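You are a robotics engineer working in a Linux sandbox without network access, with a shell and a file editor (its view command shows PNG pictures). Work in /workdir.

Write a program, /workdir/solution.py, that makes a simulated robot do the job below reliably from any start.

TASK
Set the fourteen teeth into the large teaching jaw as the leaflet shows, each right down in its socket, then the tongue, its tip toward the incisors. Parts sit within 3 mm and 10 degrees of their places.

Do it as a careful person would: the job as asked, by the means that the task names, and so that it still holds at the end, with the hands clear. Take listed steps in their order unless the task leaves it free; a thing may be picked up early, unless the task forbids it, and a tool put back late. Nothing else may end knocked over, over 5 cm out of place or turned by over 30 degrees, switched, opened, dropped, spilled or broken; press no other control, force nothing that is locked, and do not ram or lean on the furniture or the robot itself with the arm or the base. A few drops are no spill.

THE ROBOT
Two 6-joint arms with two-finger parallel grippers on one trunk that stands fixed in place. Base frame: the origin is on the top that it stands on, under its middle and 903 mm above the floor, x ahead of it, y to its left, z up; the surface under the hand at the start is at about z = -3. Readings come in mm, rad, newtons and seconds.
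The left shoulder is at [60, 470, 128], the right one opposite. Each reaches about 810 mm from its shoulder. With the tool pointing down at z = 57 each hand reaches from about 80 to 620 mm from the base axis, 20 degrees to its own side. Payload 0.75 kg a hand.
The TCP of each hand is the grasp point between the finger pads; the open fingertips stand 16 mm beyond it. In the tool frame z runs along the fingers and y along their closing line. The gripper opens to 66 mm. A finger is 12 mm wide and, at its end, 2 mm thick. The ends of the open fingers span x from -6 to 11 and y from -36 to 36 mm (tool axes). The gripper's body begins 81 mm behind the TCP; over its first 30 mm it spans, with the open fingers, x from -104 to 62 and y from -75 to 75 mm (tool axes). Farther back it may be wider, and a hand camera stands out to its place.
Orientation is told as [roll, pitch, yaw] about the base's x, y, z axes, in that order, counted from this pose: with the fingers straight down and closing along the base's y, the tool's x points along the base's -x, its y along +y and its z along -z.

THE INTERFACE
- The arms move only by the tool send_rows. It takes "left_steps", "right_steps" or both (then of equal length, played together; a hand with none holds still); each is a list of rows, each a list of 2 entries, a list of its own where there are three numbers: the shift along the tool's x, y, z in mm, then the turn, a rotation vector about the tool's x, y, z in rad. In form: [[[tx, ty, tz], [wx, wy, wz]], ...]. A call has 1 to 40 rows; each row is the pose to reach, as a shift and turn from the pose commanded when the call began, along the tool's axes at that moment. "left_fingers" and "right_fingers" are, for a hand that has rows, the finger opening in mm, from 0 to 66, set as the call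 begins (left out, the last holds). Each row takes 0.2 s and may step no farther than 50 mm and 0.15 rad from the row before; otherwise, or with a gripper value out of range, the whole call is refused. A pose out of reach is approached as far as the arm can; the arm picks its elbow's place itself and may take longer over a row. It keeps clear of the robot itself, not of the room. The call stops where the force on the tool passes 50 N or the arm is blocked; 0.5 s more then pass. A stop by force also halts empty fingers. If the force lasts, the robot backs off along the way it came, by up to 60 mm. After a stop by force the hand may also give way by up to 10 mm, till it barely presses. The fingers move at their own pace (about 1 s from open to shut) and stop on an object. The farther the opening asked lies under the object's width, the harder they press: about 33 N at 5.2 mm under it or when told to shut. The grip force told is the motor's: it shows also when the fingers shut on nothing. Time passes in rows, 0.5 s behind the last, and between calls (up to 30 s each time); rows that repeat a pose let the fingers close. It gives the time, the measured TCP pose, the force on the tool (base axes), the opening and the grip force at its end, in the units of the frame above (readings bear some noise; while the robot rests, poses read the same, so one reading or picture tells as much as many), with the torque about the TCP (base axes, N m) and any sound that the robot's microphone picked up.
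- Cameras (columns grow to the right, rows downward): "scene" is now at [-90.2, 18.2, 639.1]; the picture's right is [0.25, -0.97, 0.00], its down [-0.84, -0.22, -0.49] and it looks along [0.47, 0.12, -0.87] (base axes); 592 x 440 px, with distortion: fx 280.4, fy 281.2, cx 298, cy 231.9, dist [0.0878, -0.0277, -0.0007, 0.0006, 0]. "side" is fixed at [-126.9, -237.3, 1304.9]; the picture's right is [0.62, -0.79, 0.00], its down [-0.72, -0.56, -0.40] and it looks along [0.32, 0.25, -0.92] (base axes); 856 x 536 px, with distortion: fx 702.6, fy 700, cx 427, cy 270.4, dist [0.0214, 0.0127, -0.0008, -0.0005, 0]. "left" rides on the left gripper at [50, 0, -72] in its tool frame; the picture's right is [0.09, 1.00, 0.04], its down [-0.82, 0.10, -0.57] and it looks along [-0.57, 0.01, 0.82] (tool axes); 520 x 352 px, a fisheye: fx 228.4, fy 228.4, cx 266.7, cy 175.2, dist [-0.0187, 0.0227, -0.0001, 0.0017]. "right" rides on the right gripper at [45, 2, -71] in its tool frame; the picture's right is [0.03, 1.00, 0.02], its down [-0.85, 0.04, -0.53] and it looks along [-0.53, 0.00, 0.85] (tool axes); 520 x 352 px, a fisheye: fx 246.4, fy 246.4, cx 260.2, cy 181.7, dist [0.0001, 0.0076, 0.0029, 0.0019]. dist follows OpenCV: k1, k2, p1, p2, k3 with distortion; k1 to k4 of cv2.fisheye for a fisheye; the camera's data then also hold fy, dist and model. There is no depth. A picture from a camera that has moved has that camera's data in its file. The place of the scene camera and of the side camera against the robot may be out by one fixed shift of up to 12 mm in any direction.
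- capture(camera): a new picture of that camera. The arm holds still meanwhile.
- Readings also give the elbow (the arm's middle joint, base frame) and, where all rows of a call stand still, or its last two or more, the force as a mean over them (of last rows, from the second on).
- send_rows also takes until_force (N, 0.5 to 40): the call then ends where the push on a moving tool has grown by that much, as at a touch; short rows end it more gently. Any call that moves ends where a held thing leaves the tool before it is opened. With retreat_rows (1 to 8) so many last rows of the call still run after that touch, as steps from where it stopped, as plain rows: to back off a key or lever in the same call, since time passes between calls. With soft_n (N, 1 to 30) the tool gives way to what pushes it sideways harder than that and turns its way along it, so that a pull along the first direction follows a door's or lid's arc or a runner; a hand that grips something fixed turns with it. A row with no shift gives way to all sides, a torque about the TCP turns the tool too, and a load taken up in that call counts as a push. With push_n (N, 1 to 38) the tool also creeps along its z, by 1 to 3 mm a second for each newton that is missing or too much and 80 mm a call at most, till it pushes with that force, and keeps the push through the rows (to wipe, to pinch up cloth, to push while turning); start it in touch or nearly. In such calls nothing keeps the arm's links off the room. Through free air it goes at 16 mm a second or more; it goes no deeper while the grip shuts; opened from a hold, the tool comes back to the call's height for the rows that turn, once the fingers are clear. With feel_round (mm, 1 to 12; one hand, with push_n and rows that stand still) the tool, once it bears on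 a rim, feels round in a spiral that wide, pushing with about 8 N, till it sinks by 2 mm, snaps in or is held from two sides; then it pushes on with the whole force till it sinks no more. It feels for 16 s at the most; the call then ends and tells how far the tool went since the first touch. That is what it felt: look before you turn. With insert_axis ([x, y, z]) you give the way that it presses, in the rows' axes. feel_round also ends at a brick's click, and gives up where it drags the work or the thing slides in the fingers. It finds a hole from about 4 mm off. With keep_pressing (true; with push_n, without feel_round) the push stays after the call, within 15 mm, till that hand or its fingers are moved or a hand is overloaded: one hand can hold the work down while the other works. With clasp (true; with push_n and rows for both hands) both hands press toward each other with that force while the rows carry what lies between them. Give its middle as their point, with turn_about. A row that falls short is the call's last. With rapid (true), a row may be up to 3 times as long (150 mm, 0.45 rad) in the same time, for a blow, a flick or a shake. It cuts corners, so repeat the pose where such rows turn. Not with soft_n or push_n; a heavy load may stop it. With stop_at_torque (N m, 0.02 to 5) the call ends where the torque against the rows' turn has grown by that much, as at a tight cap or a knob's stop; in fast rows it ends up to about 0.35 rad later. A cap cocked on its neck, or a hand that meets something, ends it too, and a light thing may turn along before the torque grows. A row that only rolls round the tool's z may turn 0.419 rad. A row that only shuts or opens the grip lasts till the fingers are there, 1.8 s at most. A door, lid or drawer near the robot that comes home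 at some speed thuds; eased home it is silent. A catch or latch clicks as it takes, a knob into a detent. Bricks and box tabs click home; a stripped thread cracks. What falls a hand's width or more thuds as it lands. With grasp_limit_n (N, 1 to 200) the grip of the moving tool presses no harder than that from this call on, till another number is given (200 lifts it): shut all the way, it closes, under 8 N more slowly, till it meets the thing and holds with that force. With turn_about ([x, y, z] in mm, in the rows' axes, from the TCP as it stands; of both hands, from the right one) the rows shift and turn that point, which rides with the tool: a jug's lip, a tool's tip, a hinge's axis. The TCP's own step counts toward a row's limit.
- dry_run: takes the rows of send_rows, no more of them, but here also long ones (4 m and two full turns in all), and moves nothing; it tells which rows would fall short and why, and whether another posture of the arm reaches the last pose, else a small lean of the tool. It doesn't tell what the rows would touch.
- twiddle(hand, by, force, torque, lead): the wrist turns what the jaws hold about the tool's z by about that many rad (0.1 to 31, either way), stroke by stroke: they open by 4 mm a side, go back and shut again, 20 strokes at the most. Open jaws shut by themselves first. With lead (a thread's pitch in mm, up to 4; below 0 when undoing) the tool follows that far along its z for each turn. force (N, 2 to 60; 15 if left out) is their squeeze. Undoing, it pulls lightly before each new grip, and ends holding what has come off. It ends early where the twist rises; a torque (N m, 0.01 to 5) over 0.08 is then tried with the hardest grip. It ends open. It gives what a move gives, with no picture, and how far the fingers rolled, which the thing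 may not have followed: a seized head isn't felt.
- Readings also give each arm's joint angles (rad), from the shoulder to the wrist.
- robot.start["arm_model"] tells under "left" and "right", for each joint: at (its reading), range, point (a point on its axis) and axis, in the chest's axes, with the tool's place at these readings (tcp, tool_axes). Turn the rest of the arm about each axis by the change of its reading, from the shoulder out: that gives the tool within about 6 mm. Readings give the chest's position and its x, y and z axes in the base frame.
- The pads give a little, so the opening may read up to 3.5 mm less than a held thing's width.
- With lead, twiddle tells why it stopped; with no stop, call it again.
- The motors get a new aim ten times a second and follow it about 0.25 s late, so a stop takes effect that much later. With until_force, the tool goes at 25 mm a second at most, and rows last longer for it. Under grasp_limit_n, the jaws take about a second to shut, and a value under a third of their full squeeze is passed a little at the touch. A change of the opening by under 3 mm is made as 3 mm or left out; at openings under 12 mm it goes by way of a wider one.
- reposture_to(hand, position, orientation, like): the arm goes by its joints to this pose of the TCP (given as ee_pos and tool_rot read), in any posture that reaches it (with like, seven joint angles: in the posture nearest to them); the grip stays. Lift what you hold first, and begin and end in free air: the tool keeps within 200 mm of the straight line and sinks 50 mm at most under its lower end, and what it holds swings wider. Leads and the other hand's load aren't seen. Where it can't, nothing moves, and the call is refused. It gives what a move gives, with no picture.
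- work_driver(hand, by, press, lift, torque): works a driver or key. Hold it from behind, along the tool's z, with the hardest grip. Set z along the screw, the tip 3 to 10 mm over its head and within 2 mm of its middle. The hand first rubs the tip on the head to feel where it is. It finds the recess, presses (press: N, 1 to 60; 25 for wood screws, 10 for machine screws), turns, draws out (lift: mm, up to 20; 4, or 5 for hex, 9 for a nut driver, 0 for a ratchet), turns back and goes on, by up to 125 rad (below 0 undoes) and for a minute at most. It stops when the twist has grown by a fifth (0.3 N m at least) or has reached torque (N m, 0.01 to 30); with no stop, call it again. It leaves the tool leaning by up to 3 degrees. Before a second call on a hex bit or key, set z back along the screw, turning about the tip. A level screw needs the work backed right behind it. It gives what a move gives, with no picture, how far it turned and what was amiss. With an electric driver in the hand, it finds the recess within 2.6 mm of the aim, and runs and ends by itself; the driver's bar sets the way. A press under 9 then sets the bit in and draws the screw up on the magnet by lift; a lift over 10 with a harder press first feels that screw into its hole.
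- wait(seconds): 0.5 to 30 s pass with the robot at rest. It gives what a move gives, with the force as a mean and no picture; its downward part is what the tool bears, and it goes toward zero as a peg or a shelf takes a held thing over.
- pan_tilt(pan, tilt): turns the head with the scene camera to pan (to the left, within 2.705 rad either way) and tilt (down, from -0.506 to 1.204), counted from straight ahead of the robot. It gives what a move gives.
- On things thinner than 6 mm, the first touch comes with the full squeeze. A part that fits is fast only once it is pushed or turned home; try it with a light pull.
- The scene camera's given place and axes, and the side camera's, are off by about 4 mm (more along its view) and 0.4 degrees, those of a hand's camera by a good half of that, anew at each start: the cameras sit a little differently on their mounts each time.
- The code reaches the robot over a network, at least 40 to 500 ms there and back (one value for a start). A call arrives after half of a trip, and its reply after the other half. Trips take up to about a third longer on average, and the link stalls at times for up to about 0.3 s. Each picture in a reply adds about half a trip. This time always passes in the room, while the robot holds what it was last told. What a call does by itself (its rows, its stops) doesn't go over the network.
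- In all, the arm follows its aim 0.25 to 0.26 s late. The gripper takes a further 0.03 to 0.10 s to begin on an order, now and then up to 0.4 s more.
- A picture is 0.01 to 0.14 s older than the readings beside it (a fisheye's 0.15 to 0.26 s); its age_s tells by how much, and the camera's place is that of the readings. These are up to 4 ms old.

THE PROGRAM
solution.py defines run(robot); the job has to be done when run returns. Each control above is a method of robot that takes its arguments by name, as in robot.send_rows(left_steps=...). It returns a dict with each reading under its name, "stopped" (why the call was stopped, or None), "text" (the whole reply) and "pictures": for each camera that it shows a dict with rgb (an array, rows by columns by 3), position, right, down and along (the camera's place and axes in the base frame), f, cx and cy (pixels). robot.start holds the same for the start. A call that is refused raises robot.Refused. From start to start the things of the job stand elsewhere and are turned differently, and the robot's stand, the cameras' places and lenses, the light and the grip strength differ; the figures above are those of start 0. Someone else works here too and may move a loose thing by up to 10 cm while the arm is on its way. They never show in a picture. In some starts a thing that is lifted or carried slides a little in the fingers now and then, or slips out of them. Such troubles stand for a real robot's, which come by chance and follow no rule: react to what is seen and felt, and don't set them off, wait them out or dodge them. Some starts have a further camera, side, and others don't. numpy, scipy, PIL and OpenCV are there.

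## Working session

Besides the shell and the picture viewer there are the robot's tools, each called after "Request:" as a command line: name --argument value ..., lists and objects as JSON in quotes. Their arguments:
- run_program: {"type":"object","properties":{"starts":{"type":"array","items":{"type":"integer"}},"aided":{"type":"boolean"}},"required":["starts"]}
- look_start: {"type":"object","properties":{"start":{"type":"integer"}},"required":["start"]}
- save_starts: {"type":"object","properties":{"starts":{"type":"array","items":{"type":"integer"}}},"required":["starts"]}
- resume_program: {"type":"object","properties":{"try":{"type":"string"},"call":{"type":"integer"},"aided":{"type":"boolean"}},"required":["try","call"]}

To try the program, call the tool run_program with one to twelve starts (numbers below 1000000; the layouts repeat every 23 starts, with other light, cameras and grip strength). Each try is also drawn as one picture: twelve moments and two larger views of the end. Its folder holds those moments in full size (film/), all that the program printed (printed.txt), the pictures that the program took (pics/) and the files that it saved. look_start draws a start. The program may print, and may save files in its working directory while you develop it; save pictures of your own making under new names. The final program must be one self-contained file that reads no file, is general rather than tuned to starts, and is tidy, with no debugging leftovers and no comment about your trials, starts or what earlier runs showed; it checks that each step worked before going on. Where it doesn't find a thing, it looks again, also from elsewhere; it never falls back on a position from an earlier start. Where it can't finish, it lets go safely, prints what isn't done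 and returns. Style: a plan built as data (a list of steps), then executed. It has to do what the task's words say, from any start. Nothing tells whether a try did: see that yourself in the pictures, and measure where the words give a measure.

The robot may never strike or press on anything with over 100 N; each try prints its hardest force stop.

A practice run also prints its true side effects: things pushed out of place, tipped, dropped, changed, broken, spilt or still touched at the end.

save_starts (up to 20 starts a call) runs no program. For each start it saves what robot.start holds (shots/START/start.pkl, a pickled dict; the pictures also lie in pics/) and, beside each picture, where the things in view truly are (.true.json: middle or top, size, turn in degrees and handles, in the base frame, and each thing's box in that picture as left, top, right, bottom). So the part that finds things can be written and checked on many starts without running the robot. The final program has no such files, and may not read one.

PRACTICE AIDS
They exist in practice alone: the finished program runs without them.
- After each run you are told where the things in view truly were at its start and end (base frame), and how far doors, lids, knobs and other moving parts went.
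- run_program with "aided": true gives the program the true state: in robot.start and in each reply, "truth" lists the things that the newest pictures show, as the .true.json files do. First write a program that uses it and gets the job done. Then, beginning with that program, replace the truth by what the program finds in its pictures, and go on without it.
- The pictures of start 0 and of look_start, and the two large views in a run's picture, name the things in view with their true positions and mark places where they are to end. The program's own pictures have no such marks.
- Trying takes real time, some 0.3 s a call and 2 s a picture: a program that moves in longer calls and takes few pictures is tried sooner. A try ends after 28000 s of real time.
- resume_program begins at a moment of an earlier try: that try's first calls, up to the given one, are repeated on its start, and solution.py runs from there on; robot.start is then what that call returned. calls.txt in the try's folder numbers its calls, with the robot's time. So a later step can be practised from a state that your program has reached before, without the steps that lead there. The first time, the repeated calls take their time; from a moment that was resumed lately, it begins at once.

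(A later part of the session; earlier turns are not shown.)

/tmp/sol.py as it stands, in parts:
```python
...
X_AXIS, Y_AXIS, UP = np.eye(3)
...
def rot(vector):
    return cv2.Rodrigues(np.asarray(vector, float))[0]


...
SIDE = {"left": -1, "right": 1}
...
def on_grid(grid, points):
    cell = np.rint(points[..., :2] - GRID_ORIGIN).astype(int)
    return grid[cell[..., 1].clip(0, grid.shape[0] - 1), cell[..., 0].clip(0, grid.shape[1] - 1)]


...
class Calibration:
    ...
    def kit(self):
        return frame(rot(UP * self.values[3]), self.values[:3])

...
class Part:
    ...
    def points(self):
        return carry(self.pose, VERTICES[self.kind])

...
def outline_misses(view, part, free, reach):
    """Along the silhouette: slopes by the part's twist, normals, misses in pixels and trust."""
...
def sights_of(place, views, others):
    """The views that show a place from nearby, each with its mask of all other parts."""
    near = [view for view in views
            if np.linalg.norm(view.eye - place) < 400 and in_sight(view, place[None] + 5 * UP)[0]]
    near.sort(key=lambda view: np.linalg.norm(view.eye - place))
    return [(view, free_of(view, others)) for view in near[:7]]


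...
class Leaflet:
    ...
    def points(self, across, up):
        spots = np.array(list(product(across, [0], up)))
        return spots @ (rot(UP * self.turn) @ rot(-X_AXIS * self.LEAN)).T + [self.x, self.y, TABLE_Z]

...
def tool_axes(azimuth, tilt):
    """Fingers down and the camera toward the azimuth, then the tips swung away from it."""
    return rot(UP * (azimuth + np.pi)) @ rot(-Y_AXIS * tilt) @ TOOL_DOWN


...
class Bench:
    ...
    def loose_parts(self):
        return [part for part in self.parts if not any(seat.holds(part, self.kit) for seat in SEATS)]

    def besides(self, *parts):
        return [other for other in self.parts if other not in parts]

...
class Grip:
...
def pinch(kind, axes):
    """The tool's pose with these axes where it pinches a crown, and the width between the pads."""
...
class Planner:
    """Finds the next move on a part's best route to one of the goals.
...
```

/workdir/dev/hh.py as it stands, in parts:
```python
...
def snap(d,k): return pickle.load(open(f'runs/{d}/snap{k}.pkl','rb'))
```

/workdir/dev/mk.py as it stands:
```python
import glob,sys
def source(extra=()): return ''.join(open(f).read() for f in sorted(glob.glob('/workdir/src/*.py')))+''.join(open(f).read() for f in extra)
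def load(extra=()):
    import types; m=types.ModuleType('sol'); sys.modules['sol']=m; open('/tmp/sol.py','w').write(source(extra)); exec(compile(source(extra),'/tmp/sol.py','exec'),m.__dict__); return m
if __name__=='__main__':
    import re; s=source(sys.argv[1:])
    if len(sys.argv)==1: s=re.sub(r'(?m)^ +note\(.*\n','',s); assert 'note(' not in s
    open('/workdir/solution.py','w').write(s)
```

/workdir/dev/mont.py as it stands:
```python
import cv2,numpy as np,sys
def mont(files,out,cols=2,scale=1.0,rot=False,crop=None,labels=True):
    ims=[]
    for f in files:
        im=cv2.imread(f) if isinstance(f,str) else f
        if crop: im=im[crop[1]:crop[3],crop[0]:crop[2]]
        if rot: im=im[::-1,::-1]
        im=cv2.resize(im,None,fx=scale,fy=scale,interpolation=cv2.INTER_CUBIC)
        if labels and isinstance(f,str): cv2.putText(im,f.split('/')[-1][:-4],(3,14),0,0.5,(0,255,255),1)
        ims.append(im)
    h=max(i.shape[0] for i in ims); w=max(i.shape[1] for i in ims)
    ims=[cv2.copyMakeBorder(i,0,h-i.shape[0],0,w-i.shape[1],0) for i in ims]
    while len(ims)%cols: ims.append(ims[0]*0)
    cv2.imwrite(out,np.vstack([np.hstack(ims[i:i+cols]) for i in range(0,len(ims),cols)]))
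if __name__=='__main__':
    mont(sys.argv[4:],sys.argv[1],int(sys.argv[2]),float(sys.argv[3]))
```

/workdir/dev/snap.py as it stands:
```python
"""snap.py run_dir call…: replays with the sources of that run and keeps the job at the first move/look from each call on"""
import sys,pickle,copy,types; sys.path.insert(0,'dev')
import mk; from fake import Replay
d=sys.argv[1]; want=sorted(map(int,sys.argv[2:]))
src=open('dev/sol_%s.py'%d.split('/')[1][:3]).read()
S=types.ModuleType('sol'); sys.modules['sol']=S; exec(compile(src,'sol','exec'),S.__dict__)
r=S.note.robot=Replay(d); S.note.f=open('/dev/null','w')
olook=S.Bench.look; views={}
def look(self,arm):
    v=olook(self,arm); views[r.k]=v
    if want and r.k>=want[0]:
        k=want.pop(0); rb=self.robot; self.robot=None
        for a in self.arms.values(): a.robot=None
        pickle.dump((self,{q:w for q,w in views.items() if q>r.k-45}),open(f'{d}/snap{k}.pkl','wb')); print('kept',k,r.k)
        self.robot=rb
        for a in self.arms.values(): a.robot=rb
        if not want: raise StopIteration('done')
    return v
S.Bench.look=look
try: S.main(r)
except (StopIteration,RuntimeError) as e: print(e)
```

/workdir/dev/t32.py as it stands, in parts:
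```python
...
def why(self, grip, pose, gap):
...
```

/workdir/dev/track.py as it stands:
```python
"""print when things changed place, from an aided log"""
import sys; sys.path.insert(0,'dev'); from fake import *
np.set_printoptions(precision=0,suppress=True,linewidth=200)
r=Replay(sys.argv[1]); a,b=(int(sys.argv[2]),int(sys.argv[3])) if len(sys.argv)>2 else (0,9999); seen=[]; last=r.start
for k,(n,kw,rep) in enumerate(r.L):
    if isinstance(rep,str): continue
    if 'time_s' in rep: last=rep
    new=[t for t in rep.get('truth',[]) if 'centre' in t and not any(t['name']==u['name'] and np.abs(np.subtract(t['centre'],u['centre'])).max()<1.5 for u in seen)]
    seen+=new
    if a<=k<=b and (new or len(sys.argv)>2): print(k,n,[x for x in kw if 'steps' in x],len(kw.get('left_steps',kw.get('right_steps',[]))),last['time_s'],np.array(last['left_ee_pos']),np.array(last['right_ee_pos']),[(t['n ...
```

View /workdir/v/a.png

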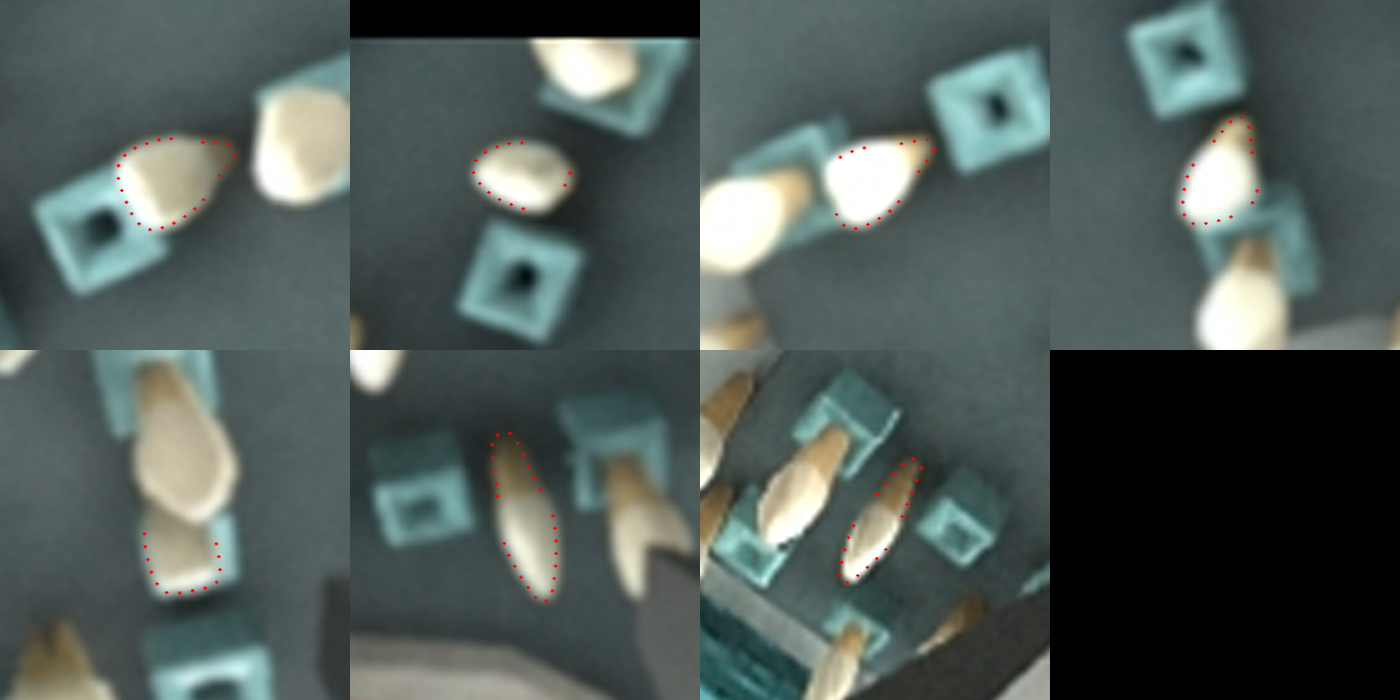

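```bash
cd /workdir && export OMP_NUM_THREADS=1 && for d in runs/017_start* runs/018_start*; do k=$(grep -m1 "==" $d/notes.txt | cut -d' ' -f1); echo "$d $((k+1))"; done > /tmp/l.txt; cat /tmp/l.txt | tr '\n' ';'; time xargs -P2 -L1 python3 dev/snap.py < /tmp/l.txt > /dev/null; df -h /workdir | tail -1; sed -n 1,100p src/b_camera.py
```

```text
runs/017_start10 42;runs/017_start11 42;runs/017_start12 42;runs/017_start14 42;runs/017_start15 42;runs/017_start18 42;runs/017_start19 42;runs/017_start2 42;runs/017_start21 78;runs/017_start4 42;runs/017_start5 42;runs/017_start8 42;runs/018_start1 42;runs/018_start13 42;runs/018_start16 42;runs/018_start17 42;runs/018_start20 42;runs/018_start22 42;runs/018_start3 42;runs/018_start6 42;runs/018_start7 42;runs/018_start9 42;/dev/vda        252G   12G   70G  14% /
# ---------------------------------------------------------------------------- pictures

class View:
    """A picture with its lens and the camera's pose."""

    def __init__(self, picture, kit=None):
        self.rgb, self.kit = picture["rgb"], kit
        self.smooth = cv2.GaussianBlur(self.rgb, (0, 0), 0.55)
        axes = np.array([picture["right"], picture["down"], picture["along"]]).T
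        self.pose = frame(Rotation.from_matrix(axes).as_matrix(), picture["position"])
        self.focal = np.array([picture["f"], picture.get("fy", picture["f"])])
        self.centre = np.array([picture["cx"], picture["cy"]])
        self.dist = np.array(picture.get("dist", np.zeros(5)), float)
        self.fisheye = picture.get("model") == "fisheye"
        self.free = np.ones(self.rgb.shape[:2], bool)

    @property
    def eye(self):
        return self.pose[:3, 3]

    def local(self, points):
        return (points - self.eye) @ self.pose[:3, :3]

    def lens(self, p):
        k = self.dist
        if self.fisheye:
            r = np.hypot(p[..., 0], p[..., 1]) + 1e-9
            t = np.arctan2(r, p[..., 2])
            s = np.minimum(t * t, 1.7)
            gain = t * (1 + s * (k[0] + s * (k[1] + s * (k[2] + s * k[3])))) / r
            return p[..., :2] * gain[..., None] * self.focal + self.centre
        depth = np.maximum(p[..., 2], 1e-3)
        x, y = p[..., 0] / depth, p[..., 1] / depth
        s = np.minimum(x * x + y * y, 2.0)
        gain = 1 + s * (k[0] + s * (k[1] + s * k[4]))
        return np.stack([x * gain + 2 * k[2] * x * y + k[3] * (s + 2 * x * x),
                         y * gain + 2 * k[3] * x * y + k[2] * (s + 2 * y * y)],
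                        -1) * self.focal + self.centre

    def project(self, points):
        return self.lens(self.local(points))

    def pick(self, image, pixels, outside=0):
        """The values of an image at the nearest pixels."""
        col, row = np.moveaxis(np.rint(pixels).astype(int), -1, 0)
        inside = (col >= 0) & (row >= 0) & (col < image.shape[1]) & (row < image.shape[0])
        values = image[row * inside, col * inside]
        values[~inside] = outside
        return values

    def slopes(self, points, normals):
        """How far each point's image moves along its normal per mm that the point moves."""
        p = self.local(points)
        steps = self.lens(p + np.eye(3)[:, None] * 0.01) - self.lens(p)
        return (steps * normals).sum(-1).T * 100 @ self.pose[:3, :3].T

    def twist_slopes(self, points, normals):
        """The same per unit of the camera's own twist."""
        slope = self.slopes(points, normals) @ self.pose[:3, :3]
        return -np.hstack([slope, np.cross(self.local(points), slope) / LEVER])

    def profiles(self, pixels, normals, reach):
        """Offsets along the normals, and at each the colour and its drop from in to out."""
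        offsets = np.arange(-reach - 1.5, reach + 1.6, 0.5)
        along = normals[:, ::-1] * [-1, 1]
        colour = 0.0
        for side in (-0.8, 0, 0.8):
            at = (pixels + along * side)[:, None] + normals[:, None] * offsets[:, None]
            colour += cv2.remap(self.smooth, at.astype(np.float32), None, cv2.INTER_LINEAR,
                                borderMode=cv2.BORDER_REPLICATE) / 3
        drop = colour[:, :-2] - colour[:, 2:]
        return offsets[2:-2], colour[:, 2:-2], (drop[:, :-2] + 2 * drop[:, 1:-1] + drop[:, 2:]) / 4


def strongest_edges(offsets, strength, reach):
    """For each profile the offset and the height of its best peak, near ones preferred."""
    before, here, after = strength[:, :-2], strength[:, 1:-1], strength[:, 2:]
    peaks = np.where((here >= before) & (here >= after), here, 0)
    best = np.argmax(peaks * np.exp(-0.5 * (offsets[1:-1] / reach) ** 2), 1)
    at = np.arange(len(best)), best
    shift = (before[at] - after[at]) / (2 * (before[at] - 2 * here[at] + after[at]) - 1e-9)
    return offsets[1:-1][best] + 0.5 * np.clip(shift, -1, 1), peaks[at]


def robust_step(slopes, misses, trust, reach, stiffness, pull):
    """The least-squares step that heeds no outliers, held by a spring toward pull."""
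    step = np.zeros(len(pull))
    for width in (0.6, 0.5, 0.3, 0.25, 0.25):
        weight = trust / (1 + ((misses - slopes @ step) / max(reach * width, 0.4)) ** 2)
        information = slopes.T @ (slopes * weight[:, None])
        step = np.linalg.solve(information + stiffness,
                               slopes.T @ (weight * misses) + stiffness @ pull)
    return step, information, misses - slopes @ step


def fill_hull(image, pixels, value):
    hull = cv2.convexHull(np.clip(pixels * 4, -2e4, 2e4).round().astype(np.int32))
    cv2.fillConvexPoly(image, hull, value, shift=2)


real	6m16.110s
user	11m43.130s
sys	0m24.171s
```

```bash
cd /workdir && export OMP_NUM_THREADS=1 && cat > dev/t34.py <<'E'
from hh import *
for l in open('/tmp/l.txt'):
    d,k=l.split(); k=int(k); j,V=snap(d[5:],k); views=[v for q,v in V.items() if q<k]
    B={h:[] for h in SIDE}; Z=[]
    for p in j.parts:
        if p.kind=='tongue': continue
        pts=p.points(); Z.append((pts[:,2]-np.minimum(on_grid(j.kit.cores,pts),0)).min())
        for v,f in sights_of(p.middle,views,j.besides(p)):
            t=outline_misses(v,p,f,2)
            if len(t)>12: B[v.hand].append(np.median(t[:,8]))
    print(d,' '.join('%s %.2f±%.2f'%(h,np.mean(b),np.std(b)) for h,b in B.items()),'match',np.sort([p.match for p in j.parts])[:3].round(2).tolist(),'z',np.sort(Z)[[0,1,-2,-1]])
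E
python3 dev/t34.py
```

```text
runs/017_start10 left 0.06±0.18 right 0.30±0.22 match [0.69, 0.7, 0.7] z [-0.8 -0.1  3.3  3.8]
runs/017_start11 left 0.13±0.18 right 0.11±0.24 match [0.64, 0.66, 0.67] z [-1.  -0.9  1.4  2.9]
runs/017_start12 left 0.11±0.22 right 0.20±0.20 match [0.67, 0.67, 0.71] z [-0.8 -0.4  3.4  3.5]
runs/017_start14 left 0.15±0.14 right 0.22±0.16 match [0.73, 0.74, 0.75] z [-1.3 -0.6  3.1  3.3]
runs/017_start15 left 0.10±0.13 right 0.13±0.15 match [0.7, 0.73, 0.74] z [-0.8 -0.4  3.5  5.6]
runs/017_start18 left 0.19±0.18 right 0.13±0.12 match [0.69, 0.71, 0.71] z [-0.8 -0.7  2.8  3.3]
runs/017_start19 left 0.23±0.17 right 0.12±0.11 match [0.69, 0.73, 0.74] z [-0.6 -0.5  3.2  3.3]
runs/017_start2 left 0.13±0.14 right 0.15±0.13 match [0.69, 0.7, 0.75] z [-0.4 -0.4  3.4  3.4]
runs/017_start21 left 0.05±0.17 right 0.08±0.22 match [0.68, 0.69, 0.72] z [-0.8 -0.7  3.4  5.3]
runs/017_start4 left 0.14±0.15 right 0.21±0.15 match [0.7, 0.73, 0.74] z [-0.8 -0.6  2.6  3.8]
runs/017_start5 left -0.02±0.19 right 0.03±0.14 match [0.69, 0.72, 0.72] z [-0.9 -0.9  3.   3.1]
runs/017_start8 left 0.15±0.19 right 0.13±0.13 match [0.7, 0.74, 0.75] z [-2.  -1.1  2.3  2.9]
runs/018_start1 left 0.10±0.14 right 0.17±0.15 match [0.63, 0.73, 0.73] z [-0.8 -0.4  3.2  4.3]
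runs/018_start13 left 0.09±0.15 right 0.20±0.14 match [0.7, 0.73, 0.73] z [-0.6 -0.3  3.5  4.6]
runs/018_start16 left 0.07±0.14 right 0.16±0.15 match [0.7, 0.71, 0.71] z [-1.6 -0.8  3.4  3.5]
runs/018_start17 left 0.20±0.12 right 0.34±0.22 match [0.66, 0.72, 0.72] z [-0.8 -0.7  3.2  3.6]
runs/018_start20 left 0.15±0.16 right 0.10±0.16 match [0.75, 0.75, 0.75] z [-0.8 -0.4  3.2  3.4]
runs/018_start22 left 0.21±0.14 right 0.14±0.17 match [0.66, 0.71, 0.72] z [-0.6 -0.5  3.5  4.7]
runs/018_start3 left 0.18±0.19 right 0.25±0.46 match [0.62, 0.63, 0.64] z [-6.8 -0.5  3.7  4.3]
runs/018_start6 left 0.16±0.17 right 0.20±0.15 match [0.68, 0.71, 0.72] z [-0.5 -0.4  3.   3.2]
runs/018_start7 left 0.26±0.20 right 0.19±0.14 match [0.69, 0.7, 0.71] z [-0.6 -0.   2.6  3.4]
runs/018_start9 left 0.21±0.17 right 0.28±0.20 match [0.66, 0.68, 0.68] z [-0.2 -0.   3.6  4.5]
```

```bash
cd /workdir && cat > dev/t35.py <<'E'
import re,glob,sys
for d in sorted(glob.glob('runs/%s_start*'%sys.argv[1])):
    last=None; out=[]
    for l in open(d+'/notes.txt'):
        if ' stock ' in l:
            P=re.findall(r'(\w{3})\((\S+) (\S+) (\S+) t(\d+) m(\S+)\)',l)
            if last is not None and P and (failed or len(P)>len(last)) and len(P)==15: out.append(l.split()[0]+':%s(%s,%s,%s t%s)%s/%s'%(*P[-1],l.split()[2]))
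            last=P; failed=False
        if 'FAILED' in l: failed=True
    print(d[5:],' '.join(out))
E
python3 dev/t35.py 018; awk '$1>=455' runs/018_start9/notes.txt | grep -v confirm | cut -c1-130 | head -60; python3 dev/track.py runs/018_start9 455 570 | grep incisor | cut -c1-160
```

```text
018_start1 64:mol(198,-31,14 t76)0.72/4 173:mol(198,-36,14 t76)0.71/4 194:mol(125,-211,6 t77)0.75/4 561:ton(-13,174,7 t174)0.77/4
018_start13 87:mol(-10,-131,40 t0)0.77/4 133:mol(-183,53,14 t77)0.67/4 259:pre(57,-29,70 t0)0.00/4 305:pre(-166,55,11 t80)0.71/4 368:pre(-246,-200,4 t80)0.78/4 617:ton(-4,158,31 t135)0.72/4
018_start16 228:pre(89,-193,3 t81)0.76/4 258:pre(-57,-29,70 t1)0.00/4 395:can(-227,31,10 t83)0.84/4 577:inc(-26,-56,72 t0)0.00/4 614:ton(124,-7,23 t138)0.73/4 650:ton(167,-160,12 t52)0.72/4
018_start17 114:mol(-82,50,69 t0)0.00/4 171:pre(57,-28,70 t1)0.00/4 272:can(101,-127,9 t84)0.82/4 357:mol(82,50,69 t0)0.00/20 442:inc(9,-61,72 t1)0.00/4 555:ton(127,4,22 t144)0.73/4
018_start20 120:mol(-226,120,14 t63)0.76/4 143:mol(-137,151,7 t75)0.74/4 168:mol(-231,118,10 t179)0.79/4 288:pre(312,176,4 t80)0.74/4
018_start22 93:mol(-76,18,69 t0)0.00/4 181:mol(76,18,69 t0)0.00/4 238:pre(-24,-169,1 t94)0.70/4 262:pre(285,-108,45 t0)0.73/4 395:can(43,-45,73 t1)0.00/4 567:ton(196,47,21 t51)0.76/4
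018_start3 63:mol(208,-53,15 t76)0.70/4 86:mol(-122,-14,40 t1)0.69/4 110:mol(-76,17,69 t0)0.00/4 159:mol(-117,-131,14 t65)0.71/4 213:mol(60,-198,5 t78)0.72/4
018_start6 91:mol(-122,-45,15 t76)0.72/4 131:mol(-142,-188,4 t77)0.65/4 184:mol(-13,-257,8 t79)0.62/4 454:inc(174,206,62 t75)0.52/4
018_start7 88:mol(-260,175,8 t75)0.68/4 135:mol(-197,-68,14 t77)0.73/4 159:inc(-168,-162,1 t98)0.78/4 180:mol(-211,-109,15 t74)0.74/4 310:pre(-245,-178,2 t82)0.73/4
018_start9 185:pre(152,-21,11 t81)0.66/4 277:pre(168,-189,2 t82)0.78/4 357:can(163,-121,52 t0)0.71/4 449:inc(83,-52,6 t108)0.54/4 496:inc(63,-81,22 t92)0.53/4 564:can(-28,88,8 t95)0.56/4
456 closed 1.25 12.50 13.53
461 track 0.86 23 0.21
462 entered [-0.1 -0.2 21.8|-0 0 -0] 29.80
463 track 0.84 15 0.02
466 pressed [0.3 -0.3 -0.2|0 -0 0] 12.00
472 left [0.2 -0.1 -0.6|1 -0 0]
472 == inc(83 -52 6 t108 m0.54) right rough tilt -105.00 to table [246.3 -161.0 -5.4|49 -75 73] 14.16
487 FAILED
496 stock 4 15 ton(212 84 30 t7 m0.72) mol(75 19 69 t0 m0.75) mol(81 51 69 t1 m0.61) pre(-56 -28 70 t1 m0.89) mol(-76 18 69 t1 m0.
496 == inc(63 -81 22 t92 m0.53) right x tilt 50.00 to holder [170.2 -45.6 3.0|0 0 90] 12.73
513 closed 1.07 14.00 15.85
518 inspect 0.79 [-0.7 -0.1 0.3|-15 -2 -11]
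523 track 0.69 54 0.22
527 entered [-1.1 -0.4 4.7|-0 0 -0] 14.00
528 track 0.75 40 0.31
531 pressed [1.9 2.6 0.1|1 -0 -0] 10.80
537 left [-0.6 0.1 -0.7|-0 0 1]
537 == inc(170 -46 46 t0 m0.75) right y tilt -0.00 to seat [26.1 -56.6 27.7|0 0 25] 3.67
548 closed 0.90 12.10 13.53
552 DROP at [300.8 -17.4  98.7]
552 hitch
554 FAILED
564 stock 4 15 ton(212 84 30 t7 m0.72) mol(76 18 69 t0 m0.75) mol(81 51 69 t0 m0.61) pre(-56 -28 70 t1 m0.89) mol(-76 18 69 t1 m0.
578 stock 6 15 ton(212 85 30 t4 m0.72) mol(76 18 69 t1 m0.75) mol(81 50 69 t1 m0.61) pre(-56 -28 70 t1 m0.89) mol(-76 18 69 t1 m0.
592 stock 6 15 ton(212 85 30 t3 m0.72) mol(76 18 69 t1 m0.75) mol(81 50 69 t1 m0.61) pre(-56 -28 70 t1 m0.89) mol(-76 18 69 t1 m0.
606 stock 6 15 ton(212 85 30 t2 m0.72) mol(76 18 69 t2 m0.75) mol(81 50 69 t1 m0.61) pre(-56 -28 70 t1 m0.89) mol(-76 18 69 t2 m0.
457 send_rows ['left_steps'] 6 990.3 [354. 243.  83.] [ 279. -448.  301.] [('incisor', [357.0, 248.0, 63.0], 0)]
458 send_rows ['left_steps'] 21 995.5 [289.   8. 141.] [ 279. -448.  301.] [('incisor', [295.0, 14.0, 120.0], 1)]
460 send_rows ['left_steps'] 6 997.5 [288.   8. 107.] [ 279. -448.  301.] [('incisor', [293.0, 14.0, 86.0], 1)]
462 send_rows ['left_steps'] 5 999.2 [289.   8.  94.] [ 279. -448.  301.] [('incisor', [294.0, 14.0, 73.0], 1)]
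464 send_rows ['left_steps'] 6 1001.1 [289.   8.  73.] [ 279. -448.  301.] [('incisor', [294.0, 14.0, 52.0], 1)]
477 send_rows ['right_steps'] 6 1037.4 [280. 447. 300.] [278. -53.  35.] [('incisor', [292.0, -54.0, 20.0], 88)]
486 send_rows ['right_steps'] 6 1047.5 [280. 447. 300.] [273. -60.  70.] [('incisor', [288.0, -61.0, 19.0], 87)]
514 send_rows ['right_steps'] 6 1114.6 [280. 447. 300.] [266. -54.  66.] [('incisor', [284.0, -72.0, 54.0], 87)]
515 send_rows ['right_steps'] 30 1121.5 [280. 447. 300.] [188. -40.  80.] [('incisor', [169.0, -40.0, 62.0], 48)]
520 send_rows ['right_steps'] 35 1143.2 [279. 449. 300.] [ 296. -161.   92.] [('incisor', [306.0, -160.0, 73.0], 1)]
522 send_rows ['right_steps'] 5 1144.9 [279. 449. 300.] [ 298. -162.   66.] [('incisor', [307.0, -162.0, 46.0], 1)]
524 send_rows ['right_steps'] 2 1146.0 [279. 449. 300.] [ 296. -161.   64.] [('incisor', [306.0, -161.0, 44.0], 1)]
526 send_rows ['right_steps'] 2 1148.0 [279. 449. 300.] [ 296. -159.   66.] [('incisor', [306.0, -159.0, 47.0], 0)]
527 send_rows ['right_steps'] 5 1149.5 [279. 449. 300.] [ 296. -159.   53.] [('incisor', [306.0, -159.0, 33.0], 0)]
529 send_rows ['right_steps'] 3 1150.9 [279. 449. 300.] [ 295. -158.   50.] [('incisor', [306.0, -159.0, 29.0], 1)]
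549 send_rows ['right_steps'] 6 1185.9 [279. 449. 300.] [ 307. -159.   83.] [('incisor', [306.0, -158.0, 67.0], 1)]
550 send_rows ['right_steps'] 21 1191.0 [279. 449. 300.] [302. -17. 135.] [('incisor', [300.0, -20.0, 120.0], 1)]
552 send_rows ['right_steps'] 5 1195.5 [279. 449. 300.] [301. -17.  99.] [('incisor', [299.0, -20.0, 52.0], 0)]
```

```bash
cd /workdir && export OMP_NUM_THREADS=1 && cat > dev/t36.py <<'E'
from t32 import *
j,V=snap('018_start16',691); p=j.loose_parts()[-1]; P=Planner(j,p,[])
for lean in (20,30,40,50,-20,-30,-40):
  for spin in (0,180):
    o=[]
    for tilt in range(-40,41,20):
        tool,w=pinch('tongue',rot(X_AXIS*np.radians(lean))@tool_axes(*np.radians([spin,tilt])))
        o.append('/'.join(why(P,Grip(h,tool,w),p.pose,4) for h in SIDE))
    if 'angle/angle'!=o[2]: print(lean,spin,'w%.0f'%w,tool[:3,3],o)
E
python3 dev/t36.py
```

```text
20 0 w52 [-5.3 -2.6 40.2] ['joint/finger -9', 'joint/finger -9', 'joint/finger -9', 'joint/finger -10', 'joint/finger -9']
20 180 w52 [-10.7  -2.6  40.2] ['joint/finger -9', 'joint/finger -9', 'joint/finger -9', 'joint/finger -10', 'finger -9/finger -9']
30 0 w50 [-6.8 -3.  38.1] ['joint/finger -6', 'joint/finger -7', 'joint/finger -7', 'joint/finger -7', 'joint/finger -6']
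30 180 w50 [-9.2 -3.  38.1] ['joint/finger -6', 'joint/finger -7', 'joint/finger -7', 'joint/finger -7', 'finger -6/finger -6']
40 0 w47 [-8.1 -2.7 36.2] ['finger -2/finger -2', 'joint/finger -5', 'joint/finger -5', 'joint/finger -5', 'joint/finger -3']
40 180 w47 [-7.9 -2.7 36.2] ['joint/finger -2', 'joint/finger -5', 'joint/finger -5', 'joint/finger -5', 'joint/finger -3']
50 0 w43 [-9.2 -2.1 34.8] ['joint/ok', 'joint/finger -2', 'joint/finger -2', 'joint/ok', 'joint/ok']
50 180 w43 [-6.8 -2.1 34.8] ['joint/body', 'joint/ok', 'joint/finger -2', 'joint/finger -2', 'joint/ok']
```

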